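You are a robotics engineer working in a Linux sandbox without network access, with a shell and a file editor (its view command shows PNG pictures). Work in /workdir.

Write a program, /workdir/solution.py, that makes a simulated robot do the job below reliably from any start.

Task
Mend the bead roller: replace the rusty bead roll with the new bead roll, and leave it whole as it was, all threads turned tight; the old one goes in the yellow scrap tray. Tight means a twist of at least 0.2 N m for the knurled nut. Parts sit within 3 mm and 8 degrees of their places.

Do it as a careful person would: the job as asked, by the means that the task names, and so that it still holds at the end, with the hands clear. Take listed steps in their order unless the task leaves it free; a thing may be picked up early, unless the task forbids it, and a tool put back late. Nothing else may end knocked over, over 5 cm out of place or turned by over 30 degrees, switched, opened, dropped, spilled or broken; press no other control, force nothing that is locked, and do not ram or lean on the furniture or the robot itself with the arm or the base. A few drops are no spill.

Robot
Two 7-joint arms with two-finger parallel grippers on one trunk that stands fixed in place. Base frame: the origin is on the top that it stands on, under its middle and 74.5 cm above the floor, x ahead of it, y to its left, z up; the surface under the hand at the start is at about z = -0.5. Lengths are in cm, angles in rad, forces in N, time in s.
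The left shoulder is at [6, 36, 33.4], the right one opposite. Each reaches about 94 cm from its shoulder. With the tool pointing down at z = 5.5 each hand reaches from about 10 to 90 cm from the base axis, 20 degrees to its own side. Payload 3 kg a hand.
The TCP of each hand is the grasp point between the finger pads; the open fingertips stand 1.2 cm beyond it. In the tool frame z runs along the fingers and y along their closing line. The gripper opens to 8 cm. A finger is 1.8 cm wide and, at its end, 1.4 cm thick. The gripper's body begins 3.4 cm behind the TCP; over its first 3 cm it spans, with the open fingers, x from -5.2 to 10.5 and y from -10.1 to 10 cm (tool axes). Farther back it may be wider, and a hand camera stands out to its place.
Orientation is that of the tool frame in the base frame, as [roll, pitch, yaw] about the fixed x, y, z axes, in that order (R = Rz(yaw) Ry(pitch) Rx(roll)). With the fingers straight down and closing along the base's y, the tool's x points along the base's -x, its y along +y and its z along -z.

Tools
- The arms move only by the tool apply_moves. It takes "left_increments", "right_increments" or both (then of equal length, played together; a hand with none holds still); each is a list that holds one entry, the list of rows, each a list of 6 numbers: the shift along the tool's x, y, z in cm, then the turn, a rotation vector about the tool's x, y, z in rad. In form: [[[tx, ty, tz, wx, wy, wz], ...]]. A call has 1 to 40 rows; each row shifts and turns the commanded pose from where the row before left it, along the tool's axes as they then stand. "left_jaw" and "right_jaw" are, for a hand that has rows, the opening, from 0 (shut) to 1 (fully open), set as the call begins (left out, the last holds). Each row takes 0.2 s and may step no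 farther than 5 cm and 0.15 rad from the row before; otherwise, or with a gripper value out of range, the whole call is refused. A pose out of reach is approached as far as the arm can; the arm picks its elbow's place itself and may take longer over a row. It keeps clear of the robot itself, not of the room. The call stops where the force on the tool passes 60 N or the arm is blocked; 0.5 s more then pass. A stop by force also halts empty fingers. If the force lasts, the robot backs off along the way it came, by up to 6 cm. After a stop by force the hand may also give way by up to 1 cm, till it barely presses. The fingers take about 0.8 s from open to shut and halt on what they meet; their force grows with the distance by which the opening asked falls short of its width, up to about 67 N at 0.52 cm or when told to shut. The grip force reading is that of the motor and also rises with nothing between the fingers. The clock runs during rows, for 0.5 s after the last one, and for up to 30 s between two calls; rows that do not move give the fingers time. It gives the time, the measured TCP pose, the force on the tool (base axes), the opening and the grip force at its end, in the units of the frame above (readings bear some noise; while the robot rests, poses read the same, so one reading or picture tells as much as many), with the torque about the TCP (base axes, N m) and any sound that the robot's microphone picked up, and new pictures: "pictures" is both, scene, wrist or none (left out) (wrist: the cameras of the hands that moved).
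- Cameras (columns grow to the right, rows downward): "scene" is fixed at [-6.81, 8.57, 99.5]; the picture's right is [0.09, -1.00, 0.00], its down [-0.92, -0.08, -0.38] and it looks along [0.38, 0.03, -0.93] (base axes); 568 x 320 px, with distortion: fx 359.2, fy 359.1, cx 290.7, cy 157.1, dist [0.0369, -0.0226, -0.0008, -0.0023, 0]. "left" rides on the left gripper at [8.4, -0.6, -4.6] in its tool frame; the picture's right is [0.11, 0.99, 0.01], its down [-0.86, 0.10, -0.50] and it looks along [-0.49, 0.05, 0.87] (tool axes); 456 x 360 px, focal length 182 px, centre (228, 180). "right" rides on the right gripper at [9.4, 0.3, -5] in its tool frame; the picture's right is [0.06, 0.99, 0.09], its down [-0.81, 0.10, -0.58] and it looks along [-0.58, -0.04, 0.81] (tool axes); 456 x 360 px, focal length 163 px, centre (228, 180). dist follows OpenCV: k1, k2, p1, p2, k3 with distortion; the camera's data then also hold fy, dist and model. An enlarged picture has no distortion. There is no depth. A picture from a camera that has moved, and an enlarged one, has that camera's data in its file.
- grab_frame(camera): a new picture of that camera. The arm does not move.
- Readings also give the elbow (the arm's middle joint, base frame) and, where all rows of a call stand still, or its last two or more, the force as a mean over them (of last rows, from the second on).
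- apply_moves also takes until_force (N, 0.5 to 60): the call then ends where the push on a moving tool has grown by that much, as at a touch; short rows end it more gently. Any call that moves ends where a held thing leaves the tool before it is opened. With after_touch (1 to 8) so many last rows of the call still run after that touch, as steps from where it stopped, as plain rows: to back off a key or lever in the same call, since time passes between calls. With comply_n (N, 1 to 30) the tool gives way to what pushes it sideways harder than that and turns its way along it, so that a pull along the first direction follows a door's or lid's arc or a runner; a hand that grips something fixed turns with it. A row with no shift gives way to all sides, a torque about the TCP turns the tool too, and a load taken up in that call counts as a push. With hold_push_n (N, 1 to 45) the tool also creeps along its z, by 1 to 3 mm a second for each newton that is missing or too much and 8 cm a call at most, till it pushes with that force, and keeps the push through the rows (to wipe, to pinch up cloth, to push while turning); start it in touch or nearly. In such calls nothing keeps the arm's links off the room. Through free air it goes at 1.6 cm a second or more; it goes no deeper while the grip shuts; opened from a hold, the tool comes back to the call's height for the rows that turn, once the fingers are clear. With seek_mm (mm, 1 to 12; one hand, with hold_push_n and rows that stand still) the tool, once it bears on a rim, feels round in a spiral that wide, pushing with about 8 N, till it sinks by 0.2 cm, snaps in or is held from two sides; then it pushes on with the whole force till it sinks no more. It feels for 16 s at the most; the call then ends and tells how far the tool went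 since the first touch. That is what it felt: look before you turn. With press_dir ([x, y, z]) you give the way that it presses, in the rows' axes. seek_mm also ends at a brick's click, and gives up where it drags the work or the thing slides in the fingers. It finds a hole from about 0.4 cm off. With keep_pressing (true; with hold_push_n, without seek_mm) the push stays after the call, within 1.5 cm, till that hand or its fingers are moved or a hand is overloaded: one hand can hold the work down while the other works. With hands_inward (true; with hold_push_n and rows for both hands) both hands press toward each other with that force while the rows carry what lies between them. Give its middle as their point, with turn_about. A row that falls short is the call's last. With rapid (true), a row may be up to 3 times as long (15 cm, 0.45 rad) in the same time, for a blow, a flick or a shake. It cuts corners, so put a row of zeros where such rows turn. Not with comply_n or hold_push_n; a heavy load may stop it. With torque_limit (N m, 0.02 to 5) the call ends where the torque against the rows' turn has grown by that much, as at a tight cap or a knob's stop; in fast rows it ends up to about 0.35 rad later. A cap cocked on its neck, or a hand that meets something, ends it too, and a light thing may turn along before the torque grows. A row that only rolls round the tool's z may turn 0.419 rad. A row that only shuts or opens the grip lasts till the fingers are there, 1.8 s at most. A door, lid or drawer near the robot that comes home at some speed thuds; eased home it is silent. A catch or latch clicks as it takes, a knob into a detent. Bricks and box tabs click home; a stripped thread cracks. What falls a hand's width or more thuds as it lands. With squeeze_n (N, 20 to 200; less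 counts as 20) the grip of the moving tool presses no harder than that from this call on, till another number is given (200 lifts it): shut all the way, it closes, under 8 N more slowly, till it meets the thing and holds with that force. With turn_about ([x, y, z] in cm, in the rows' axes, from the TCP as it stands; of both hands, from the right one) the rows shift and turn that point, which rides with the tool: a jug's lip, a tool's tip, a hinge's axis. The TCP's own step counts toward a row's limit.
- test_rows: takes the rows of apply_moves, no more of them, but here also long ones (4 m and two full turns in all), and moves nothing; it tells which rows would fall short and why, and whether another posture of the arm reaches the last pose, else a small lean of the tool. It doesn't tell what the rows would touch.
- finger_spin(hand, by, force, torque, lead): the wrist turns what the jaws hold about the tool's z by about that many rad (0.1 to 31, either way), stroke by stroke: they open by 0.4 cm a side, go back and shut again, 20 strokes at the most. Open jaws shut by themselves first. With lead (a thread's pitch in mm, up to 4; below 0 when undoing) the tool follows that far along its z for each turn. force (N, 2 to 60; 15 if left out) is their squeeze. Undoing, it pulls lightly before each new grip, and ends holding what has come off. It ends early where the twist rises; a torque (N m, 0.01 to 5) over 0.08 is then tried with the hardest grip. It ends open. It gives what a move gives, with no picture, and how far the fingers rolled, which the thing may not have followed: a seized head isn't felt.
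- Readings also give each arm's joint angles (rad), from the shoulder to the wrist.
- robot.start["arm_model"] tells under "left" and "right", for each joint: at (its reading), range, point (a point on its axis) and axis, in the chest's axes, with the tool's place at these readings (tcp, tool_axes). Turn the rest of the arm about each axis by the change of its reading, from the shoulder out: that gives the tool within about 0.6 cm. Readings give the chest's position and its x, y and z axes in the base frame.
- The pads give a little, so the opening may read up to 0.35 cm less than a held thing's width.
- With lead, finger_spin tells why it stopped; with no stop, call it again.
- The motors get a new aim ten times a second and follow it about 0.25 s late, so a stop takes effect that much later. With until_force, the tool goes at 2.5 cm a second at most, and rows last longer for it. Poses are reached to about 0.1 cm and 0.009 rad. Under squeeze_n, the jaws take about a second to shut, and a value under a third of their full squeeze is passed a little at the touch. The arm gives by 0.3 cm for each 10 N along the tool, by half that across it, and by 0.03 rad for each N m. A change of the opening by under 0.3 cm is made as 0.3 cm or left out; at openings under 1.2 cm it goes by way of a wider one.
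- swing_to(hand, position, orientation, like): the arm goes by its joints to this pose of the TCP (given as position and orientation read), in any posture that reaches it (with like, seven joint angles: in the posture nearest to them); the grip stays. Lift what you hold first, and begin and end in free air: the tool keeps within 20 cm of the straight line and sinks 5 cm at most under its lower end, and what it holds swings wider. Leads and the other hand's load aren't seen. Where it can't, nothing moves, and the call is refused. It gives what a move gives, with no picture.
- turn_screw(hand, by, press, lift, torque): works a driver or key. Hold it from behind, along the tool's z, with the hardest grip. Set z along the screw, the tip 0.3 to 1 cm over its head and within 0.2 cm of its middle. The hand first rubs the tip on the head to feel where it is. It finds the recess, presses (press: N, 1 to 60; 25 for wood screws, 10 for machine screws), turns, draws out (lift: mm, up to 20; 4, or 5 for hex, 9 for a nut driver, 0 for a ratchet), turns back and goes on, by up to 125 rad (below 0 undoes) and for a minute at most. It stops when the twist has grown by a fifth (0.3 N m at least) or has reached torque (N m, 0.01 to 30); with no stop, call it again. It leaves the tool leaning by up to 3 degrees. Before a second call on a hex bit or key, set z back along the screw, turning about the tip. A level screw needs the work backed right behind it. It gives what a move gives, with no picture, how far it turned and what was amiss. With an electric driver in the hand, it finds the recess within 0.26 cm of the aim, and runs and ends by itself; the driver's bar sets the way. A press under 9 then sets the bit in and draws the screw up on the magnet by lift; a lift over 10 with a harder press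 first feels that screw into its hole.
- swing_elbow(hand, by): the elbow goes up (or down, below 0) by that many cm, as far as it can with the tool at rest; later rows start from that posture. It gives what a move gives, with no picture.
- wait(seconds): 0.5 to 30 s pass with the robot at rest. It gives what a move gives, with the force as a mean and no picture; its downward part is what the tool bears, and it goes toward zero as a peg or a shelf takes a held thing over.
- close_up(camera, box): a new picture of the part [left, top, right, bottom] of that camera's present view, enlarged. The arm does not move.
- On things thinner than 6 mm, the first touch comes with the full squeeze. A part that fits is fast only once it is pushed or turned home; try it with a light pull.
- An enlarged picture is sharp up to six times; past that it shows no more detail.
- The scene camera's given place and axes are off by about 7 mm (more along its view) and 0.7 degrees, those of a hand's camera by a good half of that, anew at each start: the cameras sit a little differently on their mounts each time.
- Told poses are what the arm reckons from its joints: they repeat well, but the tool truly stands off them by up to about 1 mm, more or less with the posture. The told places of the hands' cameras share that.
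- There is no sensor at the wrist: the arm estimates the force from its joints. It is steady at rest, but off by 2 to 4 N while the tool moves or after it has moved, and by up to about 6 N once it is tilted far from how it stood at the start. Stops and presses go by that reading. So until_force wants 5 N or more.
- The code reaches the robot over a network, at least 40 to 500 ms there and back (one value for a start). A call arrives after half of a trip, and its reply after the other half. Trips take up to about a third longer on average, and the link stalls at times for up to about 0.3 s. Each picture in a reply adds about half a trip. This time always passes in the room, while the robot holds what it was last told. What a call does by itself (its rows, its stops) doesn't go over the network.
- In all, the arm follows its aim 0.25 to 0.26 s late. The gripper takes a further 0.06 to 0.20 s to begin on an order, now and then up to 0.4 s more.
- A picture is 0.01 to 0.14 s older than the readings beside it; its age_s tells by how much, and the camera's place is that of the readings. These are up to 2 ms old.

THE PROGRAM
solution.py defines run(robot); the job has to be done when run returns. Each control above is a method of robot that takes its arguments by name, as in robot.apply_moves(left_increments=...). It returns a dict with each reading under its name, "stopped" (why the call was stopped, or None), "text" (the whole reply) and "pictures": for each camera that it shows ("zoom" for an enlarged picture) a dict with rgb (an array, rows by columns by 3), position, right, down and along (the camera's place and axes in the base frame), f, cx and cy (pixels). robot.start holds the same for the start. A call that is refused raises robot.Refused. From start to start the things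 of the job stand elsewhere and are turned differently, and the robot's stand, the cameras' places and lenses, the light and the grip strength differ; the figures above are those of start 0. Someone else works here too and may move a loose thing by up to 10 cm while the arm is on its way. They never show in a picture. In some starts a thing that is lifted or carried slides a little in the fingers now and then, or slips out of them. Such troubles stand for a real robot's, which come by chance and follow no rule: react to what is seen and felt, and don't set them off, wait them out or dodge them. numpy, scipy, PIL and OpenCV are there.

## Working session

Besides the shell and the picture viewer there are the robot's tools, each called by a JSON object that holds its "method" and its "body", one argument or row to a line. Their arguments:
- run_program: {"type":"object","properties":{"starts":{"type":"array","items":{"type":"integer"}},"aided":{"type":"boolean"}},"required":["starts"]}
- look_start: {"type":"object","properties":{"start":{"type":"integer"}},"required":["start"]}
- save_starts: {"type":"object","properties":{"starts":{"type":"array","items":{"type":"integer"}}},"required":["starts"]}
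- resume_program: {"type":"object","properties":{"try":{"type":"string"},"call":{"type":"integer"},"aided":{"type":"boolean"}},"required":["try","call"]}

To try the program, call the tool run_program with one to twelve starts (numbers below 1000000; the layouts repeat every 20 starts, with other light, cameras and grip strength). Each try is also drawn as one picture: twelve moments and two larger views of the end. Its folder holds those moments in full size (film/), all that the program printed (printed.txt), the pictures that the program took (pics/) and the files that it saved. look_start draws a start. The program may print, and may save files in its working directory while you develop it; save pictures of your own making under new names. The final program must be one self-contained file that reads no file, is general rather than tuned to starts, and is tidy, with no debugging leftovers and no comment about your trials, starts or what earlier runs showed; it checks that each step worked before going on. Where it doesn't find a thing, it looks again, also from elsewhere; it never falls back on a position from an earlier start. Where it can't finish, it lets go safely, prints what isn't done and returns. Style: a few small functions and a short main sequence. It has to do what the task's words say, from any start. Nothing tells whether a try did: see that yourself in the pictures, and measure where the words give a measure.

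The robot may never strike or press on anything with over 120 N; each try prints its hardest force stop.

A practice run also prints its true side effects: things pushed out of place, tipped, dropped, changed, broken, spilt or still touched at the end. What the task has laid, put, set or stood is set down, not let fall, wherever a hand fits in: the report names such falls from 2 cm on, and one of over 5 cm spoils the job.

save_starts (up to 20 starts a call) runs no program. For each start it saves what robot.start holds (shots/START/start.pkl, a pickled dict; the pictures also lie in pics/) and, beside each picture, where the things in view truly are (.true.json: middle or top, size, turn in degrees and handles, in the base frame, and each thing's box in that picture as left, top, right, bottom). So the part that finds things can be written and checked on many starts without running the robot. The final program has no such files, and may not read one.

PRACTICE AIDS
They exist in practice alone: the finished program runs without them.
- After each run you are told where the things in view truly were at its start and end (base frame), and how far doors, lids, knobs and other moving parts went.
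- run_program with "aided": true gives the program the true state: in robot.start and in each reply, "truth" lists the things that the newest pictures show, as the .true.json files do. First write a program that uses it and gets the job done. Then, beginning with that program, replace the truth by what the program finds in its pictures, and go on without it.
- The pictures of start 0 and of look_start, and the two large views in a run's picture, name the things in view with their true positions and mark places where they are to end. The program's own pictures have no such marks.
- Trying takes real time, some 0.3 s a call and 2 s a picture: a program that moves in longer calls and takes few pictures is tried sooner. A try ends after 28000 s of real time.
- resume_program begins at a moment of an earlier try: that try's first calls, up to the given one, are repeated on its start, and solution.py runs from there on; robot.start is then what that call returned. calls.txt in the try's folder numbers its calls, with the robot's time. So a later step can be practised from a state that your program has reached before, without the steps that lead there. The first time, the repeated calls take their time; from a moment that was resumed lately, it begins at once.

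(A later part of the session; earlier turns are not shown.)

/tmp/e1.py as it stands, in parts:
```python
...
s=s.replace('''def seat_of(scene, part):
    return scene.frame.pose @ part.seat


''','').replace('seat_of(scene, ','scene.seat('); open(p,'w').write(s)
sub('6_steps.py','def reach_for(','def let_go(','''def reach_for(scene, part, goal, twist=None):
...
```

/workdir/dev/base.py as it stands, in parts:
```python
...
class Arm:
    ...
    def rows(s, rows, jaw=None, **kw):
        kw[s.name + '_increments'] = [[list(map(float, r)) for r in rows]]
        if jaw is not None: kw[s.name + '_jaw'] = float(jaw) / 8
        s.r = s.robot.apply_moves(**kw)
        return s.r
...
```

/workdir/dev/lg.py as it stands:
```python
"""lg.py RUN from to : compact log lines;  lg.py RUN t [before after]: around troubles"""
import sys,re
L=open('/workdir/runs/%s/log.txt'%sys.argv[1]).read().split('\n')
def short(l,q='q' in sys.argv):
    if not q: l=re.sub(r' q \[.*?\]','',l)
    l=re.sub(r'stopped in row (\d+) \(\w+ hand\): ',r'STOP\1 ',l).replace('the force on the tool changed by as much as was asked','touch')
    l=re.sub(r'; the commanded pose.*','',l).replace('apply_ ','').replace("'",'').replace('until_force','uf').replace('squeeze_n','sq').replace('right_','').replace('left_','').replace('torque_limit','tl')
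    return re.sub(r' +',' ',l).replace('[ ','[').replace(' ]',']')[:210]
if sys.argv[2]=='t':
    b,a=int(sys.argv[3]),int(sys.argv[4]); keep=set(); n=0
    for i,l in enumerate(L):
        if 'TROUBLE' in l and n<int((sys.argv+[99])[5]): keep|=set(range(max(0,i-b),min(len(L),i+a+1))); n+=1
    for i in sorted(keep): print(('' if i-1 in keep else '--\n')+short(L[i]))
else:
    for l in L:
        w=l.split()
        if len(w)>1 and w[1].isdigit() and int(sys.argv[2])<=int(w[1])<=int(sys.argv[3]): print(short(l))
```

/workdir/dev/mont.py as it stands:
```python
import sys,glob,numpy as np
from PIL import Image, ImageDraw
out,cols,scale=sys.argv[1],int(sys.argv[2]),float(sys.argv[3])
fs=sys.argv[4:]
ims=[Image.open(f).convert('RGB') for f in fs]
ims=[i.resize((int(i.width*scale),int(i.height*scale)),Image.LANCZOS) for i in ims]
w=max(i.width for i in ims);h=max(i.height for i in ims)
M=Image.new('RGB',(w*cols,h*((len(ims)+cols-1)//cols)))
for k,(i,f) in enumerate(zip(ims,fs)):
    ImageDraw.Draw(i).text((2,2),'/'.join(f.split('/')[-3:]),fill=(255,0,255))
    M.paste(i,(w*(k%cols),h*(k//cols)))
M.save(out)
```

{"method": "run_program", "body": {
  "starts": [26,8,4,31,32,33,34,35],
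  "aided": true
}}

```text
start 26: the program ran to its end; ended at 161 s after 87 calls; force stops 0; side effects: none; picture: runs/030_start26/film.png
truly, at the start (base frame, cm): bead roller frame middle [35.9, 1.4, 4.8], turned -97.0 degrees; new bead roll middle [35.0, 27.9, 2.4], turned 17.0 degrees; bridge bar middle [35.9, 1.4, 9.0], turned -97.0 degrees; bearing keeper middle [36.5, 6.2, 7.4], turned -97.0 degrees; knurled nut middle [36.9, 9.1, 10.0], turned -97.0 degrees; knurled nut middle [34.9, -6.2, 10.0], turned -97.0 degrees; rusty bead roll middle [35.9, 1.4, 5.6], turned -97.0 degrees; bead roller leaflet middle [57.6, 1.4, 12.7], turned -95.0 degrees; scrap tray middle [32.1, -24.5, 1.0], turned -106.0 degrees; roll rest middle [35.5, 26.8, 1.2], turned -118.0 degrees
truly, at the end (base frame, cm): bead roller frame middle [38.8, 0.7, 4.8], turned -120.0 degrees; new bead roll middle [35.0, 27.9, 2.4], turned 17.0 degrees; bridge bar middle [38.8, 0.7, 9.0], turned -120.0 degrees; bearing keeper middle [41.2, 4.9, 7.4], turned -120.0 degrees; bearing keeper middle [36.4, -3.4, 7.4], turned -120.0 degrees; knurled nut middle [42.7, 7.4, 10.0], turned -120.0 degrees; knurled nut middle [34.9, -5.9, 10.0], turned -141.0 degrees; rusty bead roll middle [38.8, 0.7, 5.5], turned -120.0 degrees; yellow scrap tray top [32.1, -24.5, -0.1], turned -106.0 degrees; bead roller leaflet middle [57.7, 1.4, 12.7], turned -95.0 degrees; orange t-shirt middle [29.2, 71.3, 3.6], its own corners (two of the hem, then the upper outer ends) [[18.3, 72.4, 0.2], [31.1, 72.3, -0.4], [18.6, 61.9, 0.6], [22.2, 78.8, -0.4]], the middle of its top edge [40.8, 68.1, 0.0], 13% lying open; roll rest middle [35.5, 26.8, 1.2], turned -118.0 degrees; scrap tray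 middle [32.1, -24.5, 1.0], turned -106.0 degrees; shop rag middle [64.3, 76.6, 16.6], its own corners [[60.1, 83.7, 15.7], [67.1, 84.1, 15.8], [76.3, 73.9, 18.3], [59.0, 65.0, 15.9]], 53% lying open
tw 0.11 tw 0.25 Giving up: the bead roller was not where it had been. Not done: the whole job.
clock 160 calls 87 pics 33 real 235 cpu 18

start 8: the program ran to its end; ended at 122 s after 79 calls; force stops 0; side effects: none; picture: runs/030_start8/film.png
truly, at the start (base frame, cm): bead roller frame middle [23.2, 11.6, 5.0], turned -159.0 degrees; new bead roll middle [25.7, 43.4, 2.6], turned -156.0 degrees; bridge bar middle [23.2, 11.6, 9.2], turned -159.0 degrees; knurled nut middle [30.4, 14.4, 10.5], turned -30.0 degrees; knurled nut middle [15.9, 8.8, 10.5], turned 3.0 degrees; yellow scrap tray top [31.7, -12.9, 0.1], turned -89.0 degrees; bead roller leaflet middle [52.9, 8.8, 13.0], turned -85.0 degrees
truly, at the end (base frame, cm): bead roller frame middle [23.2, 11.9, 5.0], turned -161.0 degrees; new bead roll middle [25.7, 43.4, 2.6], turned -156.0 degrees; bridge bar middle [23.2, 11.9, 9.2], turned -161.0 degrees; bearing keeper middle [27.8, 13.5, 7.6], turned -161.0 degrees; bearing keeper middle [18.7, 10.3, 7.6], turned -161.0 degrees; knurled nut middle [30.5, 14.5, 10.3], turned 177.0 degrees; knurled nut middle [15.9, 9.3, 10.3], turned -179.0 degrees; rusty bead roll middle [23.2, 11.9, 5.8], turned -161.0 degrees; yellow scrap tray top [31.7, -12.9, 0.1], turned -89.0 degrees; bead roller leaflet middle [52.9, 8.8, 13.0], turned -85.0 degrees; scrap tray middle [31.7, -12.9, 1.1], turned -89.0 degrees; roll rest middle [22.9, 44.3, 1.4], turned -84.0 degrees; shop rag middle [42.7, 93.1, 16.8], its own corners [[37.1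, 99.2, 15.9], [43.9, 101.0, 16.0], [55.0, 93.0, 18.6], [39.9, 80.7, 16.1]], 53% lying open
tw 0.41 -18.0 -160.0
tw 0.45 -22.0 -161.0
The bead roller is mended.
clock 122 calls 79 pics 28 real 184 cpu 17

start 4: the program ran to its end; ended at 140 s after 83 calls; force stops 0; side effects: none; picture: runs/030_start4/film.png
truly, at the start (base frame, cm): bead roller frame middle [27.5, 10.3, 5.3], turned -90.0 degrees; new bead roll middle [28.1, 37.6, 2.9], turned -138.0 degrees; bridge bar middle [27.5, 10.3, 9.5], turned -90.0 degrees; bearing keeper middle [27.5, 15.2, 7.9], turned -90.0 degrees; bearing keeper middle [27.6, 5.5, 7.9], turned -90.0 degrees; knurled nut middle [27.5, 18.1, 10.8], turned -39.0 degrees; knurled nut middle [27.6, 2.6, 10.7], turned 41.0 degrees; rusty bead roll middle [27.5, 10.3, 6.1], turned -90.0 degrees; yellow scrap tray top [27.6, -16.2, 0.3], turned -70.0 degrees; bead roller leaflet middle [52.9, 17.2, 13.2], turned -91.0 degrees
truly, at the end (base frame, cm): bead roller frame middle [27.4, 10.6, 5.3], turned -93.0 degrees; new bead roll middle [28.1, 37.6, 2.9], turned -138.0 degrees; bridge bar middle [27.4, 10.6, 9.5], turned -93.0 degrees; bearing keeper middle [27.6, 15.4, 7.9], turned -93.0 degrees; bearing keeper middle [27.2, 5.7, 7.9], turned -93.0 degrees; knurled nut middle [27.8, 18.3, 10.6], turned -116.0 degrees; knurled nut middle [27.0, 2.8, 10.6], turned -111.0 degrees; rusty bead roll middle [27.4, 10.6, 6.1], turned -93.0 degrees; yellow scrap tray top [27.6, -16.2, 0.3], turned -70.0 degrees; scrap tray middle [27.6, -16.2, 1.4], turned -70.0 degrees; bead roller leaflet middle [52.9, 17.2, 13.2], turned -91.0 degrees; roll rest middle [30.5, 38.2, 1.7], turned -109.0 degrees; shop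 rag middle [51.0, 91.4, 17.0], its own corners [[46.0, 98.0, 16.2], [53.0, 99.2, 16.3], [63.2, 90.1, 18.8], [47.0, 79.3, 16.4]], 53% lying open
tw 0.50 -23.0 -92.0
tw 0.46 -18.0 -93.0
The bead roller is mended.
clock 139 calls 83 pics 28 real 224 cpu 13

start 31: the program ran to its end; ended at 81 s after 54 calls; force stops 0; side effects: none; picture: runs/030_start31/film.png
truly, at the start (base frame, cm): bead roller frame middle [19.0, 18.1, 4.9], turned -96.0 degrees; new bead roll middle [27.3, 42.0, 2.5], turned -164.0 degrees; bridge bar middle [19.0, 18.1, 9.0], turned -96.0 degrees; bearing keeper middle [19.5, 22.9, 7.4], turned -96.0 degrees; bearing keeper middle [18.5, 13.4, 7.4], turned -96.0 degrees; knurled nut middle [19.8, 25.7, 10.0], turned -96.0 degrees; knurled nut middle [18.2, 10.5, 10.2], turned -82.0 degrees; rusty bead roll middle [19.0, 18.1, 5.6], turned -96.0 degrees; yellow scrap tray top [27.2, -17.2, 0.0], turned -97.0 degrees; bead roller leaflet middle [58.0, 9.8, 12.9], turned -93.0 degrees; roll rest middle [29.0, 41.6, 1.3], turned -129.0 degrees; shop rag middle [56.0, 89.0, 16.7], its own corners [[51.1, 95.7, 15.8], [58.1, 96.7, 15.9], [68.1, 87.4, 18.5], [51.7, 76.9, 16.1]], 53% lying open
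truly, at the end (base frame, cm): bead roller frame middle [21.1, 17.6, 4.9], turned -113.0 degrees; new bead roll middle [27.3, 42.0, 2.5], turned -164.0 degrees; bridge bar middle [21.1, 17.6, 9.0], turned -113.0 degrees; bearing keeper middle [23.0, 22.1, 7.4], turned -113.0 degrees; bearing keeper middle [19.3, 13.3, 7.4], turned -113.0 degrees; knurled nut middle [24.1, 24.7, 10.0], turned -113.0 degrees; knurled nut middle [18.2, 10.6, 10.0], turned -130.0 degrees; rusty bead roll middle [21.2, 17.6, 5.6], turned -113.0 degrees; yellow scrap tray top [27.2, -17.2, 0.0], turned -97.0 degrees; scrap tray middle [27.2, -17.2, 1.2], turned -97.0 degrees; roll rest middle [29.0, 41.6, 1.3], turned -129.0 degrees; bead roller leaflet middle [58.0, 9.8, 12.9], turned -93.0 degrees; shop rag middle [56.0, 89.0, 16.7], its own corners [[51.1, 95.7, 15.8], [58.1, 96.7, 15.9], [68.1, 87.4, 18.5], [51.7, 76.9, 16.1]], 53% lying open; orange t-shirt middle [21.5, 80.4, 3.7], its own corners (two of the hem, then the upper outer ends) [[10.5, 80.6, 0.4], [23.2, 81.6, -0.3], [11.8, 70.2, 0.7], [13.8, 87.3, -0.3]], the middle of its top edge [33.3, 78.3, 0.1], 13% lying open
tw 0.28 -17.0 -113.0
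Giving up: no hand can get at the knurled nut. Not done: the whole job.
clock 80 calls 54 pics 22 real 137 cpu 13

start 32: the program ran to its end; ended at 117 s after 73 calls; force stops 0; side effects: none; picture: runs/030_start32/film.png
truly, at the start (base frame, cm): bead roller frame middle [35.7, -2.0, 5.1], turned -86.0 degrees; new bead roll middle [35.4, 38.4, 2.8], turned -59.0 degrees; bridge bar middle [35.7, -2.0, 9.1], turned -86.0 degrees; knurled nut middle [35.2, 5.4, 10.1], turned -86.0 degrees; knurled nut middle [36.2, -9.4, 10.3], turned -56.0 degrees; rusty bead roll middle [35.7, -2.0, 5.8], turned -86.0 degrees; bead roller leaflet middle [61.6, -0.9, 13.2], turned -94.0 degrees; scrap tray middle [33.2, -23.9, 1.5], turned -84.0 degrees
truly, at the end (base frame, cm): bead roller frame middle [35.7, -2.0, 5.1], turned -86.0 degrees; new bead roll middle [35.4, 38.4, 2.8], turned -59.0 degrees; bridge bar middle [35.7, -2.0, 9.1], turned -86.0 degrees; bearing keeper middle [35.4, 2.7, 7.6], turned -86.0 degrees; bearing keeper middle [36.0, -6.6, 7.6], turned -86.0 degrees; knurled nut middle [35.2, 5.4, 10.1], turned -103.0 degrees; knurled nut middle [36.2, -9.4, 10.1], turned -107.0 degrees; rusty bead roll middle [35.7, -2.0, 5.8], turned -86.0 degrees; yellow scrap tray top [33.2, -23.9, 0.4], turned -84.0 degrees; bead roller leaflet middle [61.6, -0.9, 13.2], turned -94.0 degrees; scrap tray middle [33.2, -23.9, 1.5], turned -84.0 degrees; roll rest middle [37.2, 37.5, 1.6], turned -95.0 degrees; orange t-shirt middle [28.0, 75.8, 4.1], its own corners (two of the hem, then the upper outer ends) [[17.1, 76.1, 0.7], [29.8, 76.9, 0.1], [18.1, 65.7, 1.0], [20.5, 82.8, 0.1]], the middle of its top edge [39.8, 73.4, 0.5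], 13% lying open; shop rag middle [62.7, 83.5, 17.0], its own corners [[58.0, 90.3, 16.2], [65.0, 91.1, 16.3], [74.8, 81.7, 18.8], [58.2, 71.6, 16.4]], 53% lying open
tw 0.57 -21.0 -86.0
tw 0.41 -17.0 -86.0
The bead roller is mended.
clock 116 calls 73 pics 28 real 187 cpu 14

start 33: the program ran to its end; ended at 149 s after 78 calls; force stops 0; side effects: none; picture: runs/030_start33/film.png
truly, at the start (base frame, cm): bead roller frame middle [34.1, 8.2, 4.5], turned -111.0 degrees; new bead roll middle [36.6, 43.3, 2.1], turned 34.0 degrees; bridge bar middle [34.1, 8.2, 8.6], turned -111.0 degrees; bearing keeper middle [35.8, 12.7, 7.0], turned -111.0 degrees; bearing keeper middle [32.5, 3.7, 7.0], turned -111.0 degrees; knurled nut middle [36.8, 15.3, 9.8], turned 151.0 degrees; knurled nut middle [31.5, 1.1, 9.7], turned -117.0 degrees; rusty bead roll middle [34.1, 8.2, 5.2], turned -111.0 degrees; yellow scrap tray top [32.2, -17.9, -0.4], turned -115.0 degrees; bead roller leaflet middle [58.4, 20.9, 12.5], turned -92.0 degrees; roll rest middle [37.6, 43.3, 0.9], turned -94.0 degrees
truly, at the end (base frame, cm): bead roller frame middle [34.2, 8.3, 4.5], turned -111.0 degrees; new bead roll middle [36.6, 43.3, 2.1], turned 34.0 degrees; bridge bar middle [34.2, 8.3, 8.6], turned -111.0 degrees; bearing keeper middle [35.9, 12.8, 7.0], turned -111.0 degrees; bearing keeper middle [32.5, 3.9, 7.0], turned -111.0 degrees; knurled nut middle [36.9, 15.4, 9.6], turned -131.0 degrees; knurled nut middle [31.4, 1.2, 9.6], turned -135.0 degrees; rusty bead roll middle [34.2, 8.3, 5.2], turned -111.0 degrees; yellow scrap tray top [32.2, -17.9, -0.4], turned -115.0 degrees; scrap tray middle [32.2, -17.9, 0.6], turned -115.0 degrees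; bead roller leaflet middle [58.4, 20.9, 12.5], turned -92.0 degrees; roll rest middle [37.6, 43.3, 0.9], turned -94.0 degrees
tw 0.49 -20.0 -111.0
tw 0.57 -24.0 -111.0
The bead roller is mended.
clock 148 calls 78 pics 28 real 215 cpu 14

start 34: the program ran to its end; ended at 115 s after 74 calls; force stops 0; side effects: none; picture: runs/030_start34/film.png
truly, at the start (base frame, cm): bead roller frame middle [28.2, 11.6, 5.3], turned -105.0 degrees; new bead roll middle [27.6, 40.8, 2.9], turned -38.0 degrees; bridge bar middle [28.2, 11.6, 9.6], turned -105.0 degrees; bearing keeper middle [29.5, 16.3, 7.9], turned -105.0 degrees; bearing keeper middle [26.9, 6.9, 7.9], turned -105.0 degrees; knurled nut middle [30.2, 19.2, 10.8], turned -60.0 degrees; knurled nut middle [26.1, 4.1, 10.6], turned -105.0 degrees; rusty bead roll middle [28.2, 11.6, 6.1], turned -105.0 degrees; yellow scrap tray top [35.9, -14.0, 0.3], turned -54.0 degrees; bead roller leaflet middle [56.5, 14.6, 13.2], turned -90.0 degrees; scrap tray middle [35.9, -14.0, 1.5], turned -54.0 degrees; roll rest middle [26.3, 42.8, 1.7], turned -92.0 degrees
truly, at the end (base frame, cm): bead roller frame middle [28.2, 11.6, 5.3], turned -105.0 degrees; new bead roll middle [27.6, 40.8, 2.9], turned -38.0 degrees; bridge bar middle [28.2, 11.6, 9.6], turned -105.0 degrees; bearing keeper middle [29.4, 16.3, 7.9], turned -105.0 degrees; bearing keeper middle [26.9, 6.9, 7.9], turned -105.0 degrees; knurled nut middle [30.2, 19.1, 10.6], turned -135.0 degrees; knurled nut middle [26.1, 4.0, 10.6], turned -129.0 degrees; rusty bead roll middle [28.2, 11.6, 6.1], turned -105.0 degrees; yellow scrap tray top [35.9, -14.0, 0.3], turned -54.0 degrees; scrap tray middle [35.9, -14.0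, 1.5], turned -54.0 degrees; bead roller leaflet middle [56.5, 14.6, 13.2], turned -90.0 degrees; roll rest middle [26.3, 42.8, 1.7], turned -92.0 degrees; shop rag middle [49.7, 88.3, 17.0], its own corners [[44.3, 94.6, 16.2], [51.2, 96.2, 16.2], [61.9, 87.8, 18.8], [46.5, 76.0, 16.4]], 53% lying open; orange t-shirt middle [16.1, 77.0, 4.0], its own corners (two of the hem, then the upper outer ends) [[5.1, 76.1, 0.7], [17.7, 78.3, 0.1], [7.2, 65.9, 1.0], [7.8, 83.1, 0.0]], the middle of its top edge [28.0, 75.8, 0.5], 13% lying open
tw 0.77 -30.0 -105.0
tw 0.63 -24.0 -105.0
The bead roller is mended.
clock 114 calls 74 pics 28 real 183 cpu 16

start 35: the program ran to its end; ended at 118 s after 78 calls; force stops 0; side effects: none; picture: runs/030_start35/film.png
truly, at the start (base frame, cm): bead roller frame middle [38.8, 10.3, 4.9], turned -108.0 degrees; new bead roll middle [31.8, 37.9, 2.4], turned 140.0 degrees; bridge bar middle [38.8, 10.3, 9.2], turned -108.0 degrees; bearing keeper middle [40.3, 15.1, 7.5], turned -108.0 degrees; bearing keeper middle [37.3, 5.5, 7.5], turned -108.0 degrees; knurled nut middle [41.2, 17.9, 10.4], turned -74.0 degrees; knurled nut middle [36.4, 2.7, 10.3], turned -108.0 degrees; rusty bead roll middle [38.8, 10.3, 5.7], turned -108.0 degrees; bead roller leaflet middle [59.7, 2.8, 12.6], turned -90.0 degrees; roll rest middle [33.2, 37.0, 1.2], turned -90.0 degrees
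truly, at the end (base frame, cm): bead roller frame middle [38.8, 10.3, 4.9], turned -108.0 degrees; new bead roll middle [31.8, 37.9, 2.4], turned 140.0 degrees; bridge bar middle [38.8, 10.3, 9.2], turned -108.0 degrees; bearing keeper middle [40.3, 15.0, 7.5], turned -108.0 degrees; bearing keeper middle [37.3, 5.5, 7.5], turned -108.0 degrees; knurled nut middle [41.2, 17.9, 10.3], turned -119.0 degrees; knurled nut middle [36.4, 2.7, 10.3], turned -122.0 degrees; rusty bead roll middle [38.8, 10.3, 5.6], turned -108.0 degrees; bead roller leaflet middle [59.7, 2.8, 12.6], turned -90.0 degrees; scrap tray middle [36.8, -21.9, 0.9], turned -122.0 degrees; shop rag middle [53.6, 84.3, 16.4], its own corners [[48.3, 90.7, 15.6], [55.2, 92.2, 15.7], [65.9, 83.6, 18.2], [50.2, 72.1, 15.8]], 53% lying open; roll rest middle [33.2, 37.0, 1.2], turned -90.0 degrees; orange t-shirt middle [19.8, 73.4, 3.5], its own corners (two of the hem, then the upper outer ends) [[8.9, 72.8, 0.1], [21.5, 74.7, -0.5], [10.8, 62.5, 0.4], [11.7, 79.7, -0.5]], the middle of its top edge [31.8, 72.2, -0.1], 13% lying open
tw 0.33 -11.0 -108.0
tw 0.52 -14.0 -108.0
The bead roller is mended.
clock 117 calls 78 pics 28 real 214 cpu 14
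```

```bash
cd /workdir && cat > dev/tw.py <<'E'
import sys,re
for run in sys.argv[1:]:
    print('==',run); L=open('/workdir/runs/%s/log.txt'%run).read().split('\n'); on=False
    for i,l in enumerate(L):
        m=re.search(r'\[ ?([-\d. ]+)\] F \[([-\d. ]+)\] Mz (\S+) w (\S+)',l)
        if '> twist_home' in l:
            on=True; m=re.search(r'\[ ?([-\d. ]+)\] F \[([-\d. ]+)\] Mz (\S+) w (\S+)',L[i-1]); print('fast',L[i-1].split()[1],m[1].split(),m[3],m[4],re.findall(r'stopped in row \d+',L[i-1])); rows=[]
        elif '= twist_home' in l:
            on=False
            for k,n in enumerate(('z','Fz','Mz','w')): print('  ',n,*[r[k] for r in rows])
            print('  =',l.split()[-1], *[re.sub(r'.* d ','d ',x)[:90] for x in L[i:i+4] if 'bead roller' in x][:1])
        elif on and m: rows.append((m[1].split()[2],round(float(m[2].split()[2])),m[3],m[4]))
E
python3 dev/tw.py 030_start26 030_start31 030_start35 030_start8; python3 dev/lg.py 030_start31 30 38 | cut -c1-170; tail -5 runs/030_start31/log.txt | cut -c1-200
```

```text
== 030_start26
fast 32 ['35.07', '-6.19', '10.74'] 0.11 2.8 ['stopped in row 5']
   z 10.74 10.74 10.74 10.73 10.73 10.73 10.73 10.73 10.73 10.73 10.74 10.72 10.72 10.69 10.7
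   Fz 31 30 30 31 31 31 31 30 30 30 30 35 35 32 1
   Mz 0.18 0.06 0.11 0.14 0.15 0.07 0.16 -0.03 0.12 0.26 0.14 0.11 0.26 0.31 -0.05
   w 2.73 2.73 2.73 2.73 2.73 2.73 2.73 2.73 2.73 2.73 2.73 2.73 2.7 2.7 2.7
  = 0.112
fast 49 ['35.1', '-6.24', '10.73'] -0.02 2.8 ['stopped in row 6']
   z 10.73 10.73 10.71 10.71 10.71 10.74 10.74 10.73 10.73 10.73 10.73 10.73 10.73 10.73 10.73
   Fz 34 34 32 33 32 34 28 36 34 29 25 31 27 28 0
   Mz 0.18 0.23 0.14 0.15 0.2 0.11 0.25 0.33 0.4 0.47 0.43 0.24 0.34 0.31 0.28
   w 2.7 2.7 2.7 2.7 2.7 2.7 2.7 2.7 2.7 2.7 2.7 2.7 2.7 2.7 2.67
  = 0.253 d [0. 0. 0.] [0.0, 0.0, 0.0] ERR [-2.89  0.7  -0.01] yaw 23 tilt 0/0 0.1s
== 030_start31
fast 36 ['18.18', '10.54', '10.73'] 0.16 2.7 ['stopped in row 11']
   z 10.72 10.72 10.72 10.71 10.71 10.71 10.71 10.7 10.7 10.7 10.69 10.7 10.71 10.7 10.72
   Fz 32 31 31 32 33 31 31 32 27 34 32 31 31 33 1
   Mz -0.01 0.03 0.12 -0.03 0.1 0.07 0.2 0.03 0.32 0.23 0.45 0.04 0.38 0.18 0.26
   w 2.66 2.66 2.66 2.66 2.66 2.66 2.66 2.66 2.66 2.66 2.66 2.66 2.66 2.66 2.66
  = 0.278 d [0. 0. 0.] [0.0, 0.0, 0.0] ERR [-2.09  0.5  -0.08] yaw 16 tilt 0/0 0.1s
== 030_start35
fast 37 ['41.3', '17.89', '11.22'] 0.09 2.94 ['stopped in row 5']
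   z 11.03 11.03 11.03 11.03 11.03 11.02 11.02 11.02 11. 11. 10.99 10.99 10.99 10.99 11.
   Fz 21 21 21 20 19 21 21 20 19 21 18 21 20 20 -2
   Mz -0.03 -0.08 0.03 0.0 0.01 -0.01 0.11 0.03 0.04 0.1 0.05 0.14 0.39 0.42 0.22
   w 2.81 2.81 2.81 2.81 2.81 2.78 2.78 2.81 2.81 2.81 2.81 2.81 2.81 2.81 2.78
  = 0.327 d [ 0.01  0.01 -0.  ] [0.0, 0.0, 0.001] ERR [-0.01 -0.02 -0.08] yaw 0 tilt 0/0 0.1s
fast 63 ['36.44', '2.77', '10.8'] 0.26 2.89 ['stopped in row 9']
   z 10.79 10.79 10.79 10.81 10.81 10.81 10.79 10.79 10.79 10.81 10.81 10.82
   Fz 33 32 34 32 30 32 30 31 30 31 29 0
   Mz -0.06 0.0 -0.1 0.01 0.23 0.31 0.17 0.5 0.52 0.58 0.56 0.41
   w 2.81 2.81 2.81 2.81 2.81 2.81 2.81 2.81 2.81 2.83 2.89 2.89
  = 0.518 d [ 0.01 -0.02 -0.01] [0.0, 0.0, -0.009] ERR [ 0.01 -0.07 -0.08] yaw 0 tilt 0/0 0.1s
== 030_start8
fast 37 ['15.94', '8.81', '11.07'] 0.09 2.76 ['stopped in row 9']
   z 11.07 11.07 11.06 11.06 11.06 11.06 11.05 11.05 11.04 11.03 11.01 11.02
   Fz 33 31 30 29 31 31 29 30 28 30 30 0
   Mz 0.24 0.11 0.15 0.15 0.22 0.06 0.18 0.29 0.5 0.52 0.67 0.2
   w 2.71 2.71 2.71 2.71 2.71 2.71 2.71 2.71 2.71 2.71 2.7 2.7
  = 0.406 d [-0.03  0.07  0.  ] [0.0, 0.0, -0.019] ERR [ 0.06 -0.03  0.05] yaw 0 tilt 0/0 0.1s
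fast 64 ['30.54', '14.41', '11.12'] 0.24 2.79 ['stopped in row 7']
   z 11.09 11.09 11.09 11.09 11.09 11.08 11.08 11.07 11.06 11.06 11.05 11.04
   Fz 25 25 25 25 26 23 25 22 25 23 22 0
   Mz 0.17 0.1 0.22 0.06 0.07 0.17 0.37 0.28 0.6 0.51 0.59 0.05
   w 2.71 2.71 2.71 2.71 2.71 2.71 2.71 2.71 2.71 2.71 2.71 2.71
  = 0.454 d [0.05 0.17 0.  ] [0.0, 0.0, -0.015] ERR [ 0.1  -0.02  0.04] yaw 1 tilt 0/0 0.1s
 47.9 30 . r 4 {uf: 9} [18.21 10.54 13.99] F [-1.2 -1.8 1.1] Mz -0.05 w 3.94 
 47.9 31 m009 bead roller OK - sc [0.89 0.86] d [-0.02 0.02 0.] [0.0, 0.0, -0.0] ERR [0.01 -0. -0.08] yaw -1 tilt 0/0 0.1s
 47.9 32 m010 knurled nut OK bead sc [0.91 1.] d [0. 0.01 0.01] [0.0, -0.0, 0.002] ERR [-0.02 0.02 -0.07] yaw -14 tilt 0/0 0.0s
 50.9 33 . r 8 {uf: 9} [18.15 10.52 11.] F [0.2 -0.6 1.] Mz 0.11 w 3.94 
 55.0 34 . r 12 {sq: 20, tl: 0.3, jaw: 0.0} [18.21 10.6 10.92] F [0.5 1.4 1.1] Mz -0.04 w 2.75 
 58.0 35 . r 11 {jaw: 0.49} [18.16 10.57 10.94] F [-0.4 -1.4 0.2] Mz 0.06 w 3.97 
 62.2 36 . r 12 {sq: 20, tl: 0.3, jaw: 0.0} [18.18 10.54 10.73] F [-0.2 -0.7 2.1] Mz 0.16 w 2.7 STOP11 the torque grew by the amount asked
 62.2 36 > twist_home right knurled nut
 65.7 37 . r 14 {sq: 200, jaw: 0.0} [18.34 10.88 10.72] F [-1.6 -6.5 32.] Mz -0.01 w 2.66 
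 66.5 38 . r 1 [18.34 10.88 10.72] F [-1.4 -6. 30.9] Mz 0.03 w 2.66 
  79.9  54   m013 knurled nut OK bead  sc [0.8 1. ] d [-0.   -0.02 -0.05] [0.001, 0.0, -0.006] ERR [ 0.14 -0.04 -0.09] yaw 30 tilt 0/0 0.0s
  79.9  54  > screw_on knurled nut
  79.9  54   grip 76.2 right [20.91 25.57 10.8 ] in part [0.   0.   1.55] lean 0.00 twist 0.85 strain 2.60 clear 0.35 0.0s
  79.9  54   > reach_for knurled nut right
  79.9  54    !! TROUBLE no hand can get at the knurled nut
```

```bash
cd /workdir && python3 dev/lg.py 029_start8 38 52 | cut -c1-170; python3 dev/mont.py /tmp/a.png 3 1 runs/029_start8/m01{1,2,5}.jpg runs/029_start26/m0{12,22,45}.jpg
```

```text
 65.5 39 . r 3 {jaw: 0.5} [15.94 8.83 10.99] F [-0.2 1.1 1.1] Mz 0.13 w 3.97 
 65.5 40 m011 bead roller OK - sc [0.92 0.64] d [-0.03 -0.01 0.01] [0.0, 0.0, 0.001] ERR [-0.02 -0.03 0.01] yaw -0 tilt 0/0 0.1s
 69.8 41 . r 15 {sq: 200, jaw: 0.0} [15.92 8.85 11.02] F [-0.3 4.3 -1.1] Mz 0.1 w 2.76 
 71.3 42 . r 5 {sq: 200, jaw: 0.0} [15.99 9.13 11.01] F [-3.6 -8.7 43.1] Mz 0.05 w 2.76 
 71.3 43 m012 bead roller OK - sc [0.38 1.] d [0.04 -0.02 0.] [0.0, 0.0, -0.008] ERR [-0.4 0.36 0.01] yaw 6 tilt 0/0 0.1s
 72.4 44 . r 1 [15.99 9.14 11.01] F [-4.6 -6.3 41.3] Mz 0.11 w 2.76 
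 72.4 45 m013 bead roller OK - sc [0.41 0.8] d [0.1 -0.03 -0.] [0.0, 0.0, -0.018] ERR [-0.3 0.33 0.01] yaw 5 tilt 0/0 0.1s
 73.3 46 . r 1 [15.99 9.15 11.01] F [-5.9 -5.9 41.6] Mz 0.14 w 2.76 
 73.3 47 m014 bead roller OK - sc [0.59 0.71] d [0.14 -0.03 -0.01] [0.0, 0.0, -0.033] ERR [-0.08 0.13 0.] yaw 1 tilt 0/0 0.1s
 74.5 48 . r 1 [15.99 9.16 11.01] F [-4.4 -5.2 41.9] Mz 0.09 w 2.76 
 74.5 49 m015 bead roller OK - sc [0.93 0.85] d [0.12 0.03 0.] [0.0, 0.0, -0.012] ERR [0.08 0.05 0.01] yaw -0 tilt 0/0 0.1s
 75.6 50 . r 1 [15.96 8.88 11.03] F [0.7 4.4 1.] Mz 0.1 w 2.76 
 77.3 51 . r 3 {jaw: 0.5} [15.95 8.8 15.03] F [0.7 1.4 0.4] Mz 0.05 w 3.96 
 77.3 52 m016 bead roller OK - sc [0.81 0.76] d [-0.09 -0.18 0.01] [0.0, 0.0, 0.015] ERR [-0.01 0.06 0.01] yaw -0 tilt 0/0 0.1s
 77.3 52 grip 2.3 right [30.48 14.62 11.11] in part [0. 0. 1.55] lean 0.00 twist 2.14 strain 0.06 clear 0.35 0.0s
 77.3 52 > reach_for knurled nut right
```

View /tmp/a.png

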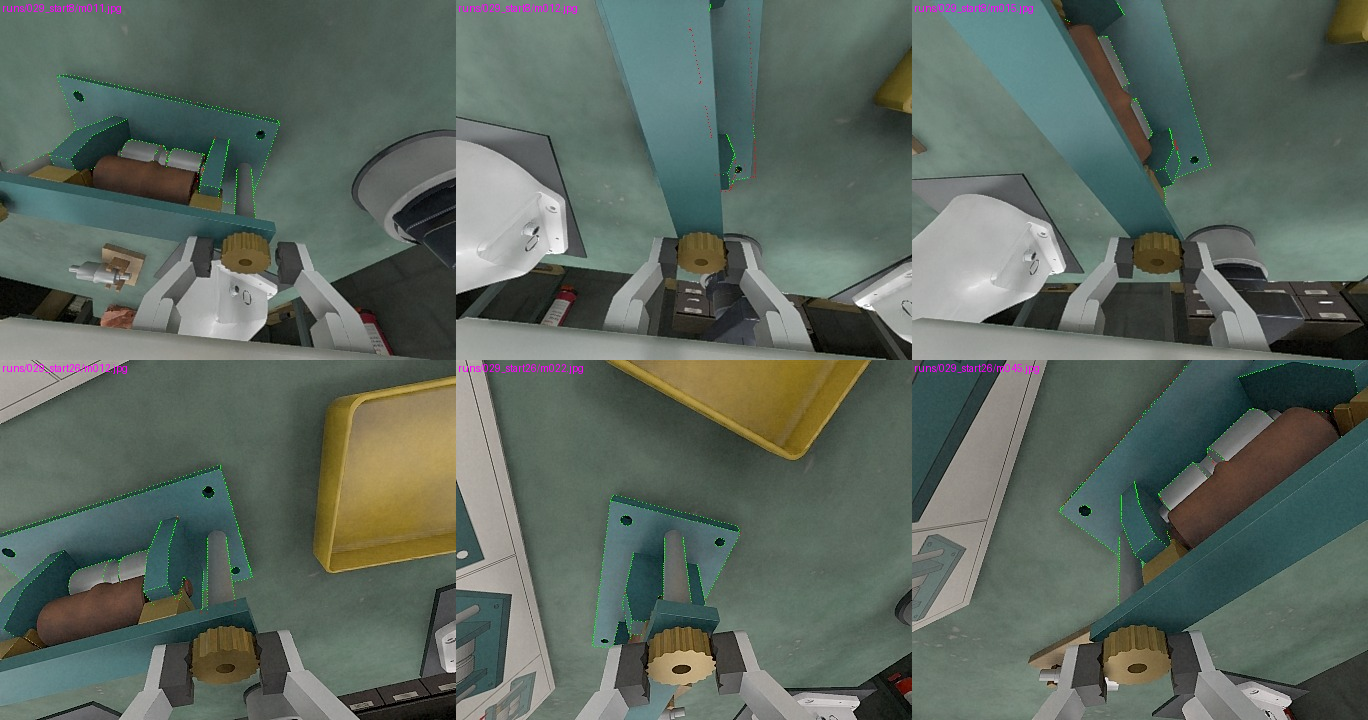

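```bash
cd /workdir && python3 - <<'E'
import re,glob,numpy as np
num=lambda s: np.array(s.split(),float)
for f in sorted(glob.glob('runs/02[4-9]_*/log.txt')+glob.glob('runs/030_*/log.txt')):
    L=open(f).read().split('\n'); out=[]; on=False; q7=None
    for i,l in enumerate(L):
        if '> screw_on' in l: on=True; h=0; turned=0; looks=[]; st=0; done=False; stops=[]; thread=False
        if not on: continue
        if '> start_thread' in l: thread=True
        if '= holds_fast' in l: h=0.76-.15; looks=[]
        m=re.search(r'knurled nut OK bead .* d \[(.*?)\]',l)
        if m:
            h+=num(m[1])[2]
            if st==0: looks.append(round(h,2))
            elif not done: done=True; out.append('%s stops at %s'%(looks,stops)); on=False
        m=re.search(r' q \[(.*?)\]',l)
        if m:
            q=num(m[1])[6]
            if "'torque_limit': 0.3" in l:
                st+=1; h-=(q-q7)*.125/2/np.pi
                if 'stopped' in l: stops.append(round(h,3))
            q7=q
    print(f.split('/')[1],*[o.replace('np.float64','').replace('(','').replace(')','') for o in out],sep=' | ')
E
```

```text
024_start4 | [0.77, 0.84] stops at [0.516, 0.39, 0.111] | [0.82, 0.82] stops at [0.272, 0.182, 0.134]
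024_start7 | [0.71, 0.71] stops at [0.095] | [0.61, 0.69] stops at [0.45, 0.08, 0.078]
024_start8 | [0.7, 0.69] stops at [0.057, 0.056] | [0.7, 0.7] stops at [0.104, 0.103]
024_start9 | [0.7, 0.73] stops at [0.108] | [0.64, 0.63] stops at [-0.043]
025_start12 | [0.0, 0.02] stops at [-0.211, -0.218] | [-0.07, -0.01] stops at []
025_start13 | [0.06, 0.04] stops at [-0.106, -0.114, -0.135, -0.144, -0.175] | [0.05, 0.03] stops at [-0.191, -0.207, -0.398, -0.418]
025_start14 | [-0.03, 0.02] stops at [-0.012, -0.018, -0.022] | [-0.02, -0.01] stops at [-0.141, -0.157]
025_start4 | [0.01, 0.02] stops at [-0.089, -0.172] | [-0.03, 0.0] stops at [-0.017, -0.203, -0.259]
025_start8 | [0.04, 0.01] stops at [-0.172, -0.173, -0.175] | [0.03, 0.0] stops at [-0.198, -0.202, -0.206]
026_start13
026_start26
026_start30
027_start26
027_start4 | [0.23, 0.27] stops at [0.02] | [0.23, 0.23] stops at [0.058, 0.047, 0.036]
027_start8 | [0.2, 0.23] stops at [0.071] | [0.21, 0.23] stops at [0.045]
028_start26 | [0.1, 0.07] stops at [0.061, 0.054, 0.053, 0.018] | [0.05, 0.05] stops at [0.056]
028_start8 | [0.21, 0.24] stops at [0.06] | [0.21, 0.24] stops at [0.08]
029_start13
029_start26
029_start30
029_start8
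030_start26
030_start31 | [0.17, 0.18] stops at [0.048]
030_start32 | [0.22, 0.18] stops at [0.039] | [0.0, 0.08] stops at [0.071]
030_start33 | [0.2, 0.22] stops at [0.018] | [0.16, 0.18] stops at [0.055]
030_start34 | [0.2, 0.21] stops at [0.077] | [0.1, 0.1] stops at [0.09]
030_start35 | [0.22, 0.22] stops at [0.078] | [0.1, 0.1] stops at [0.055]
030_start4 | [0.23, 0.3] stops at [0.288, 0.048] | [0.22, 0.26] stops at [0.09]
030_start8 | [0.25, 0.22] stops at [0.038] | [0.21, 0.24] stops at [0.079]
```

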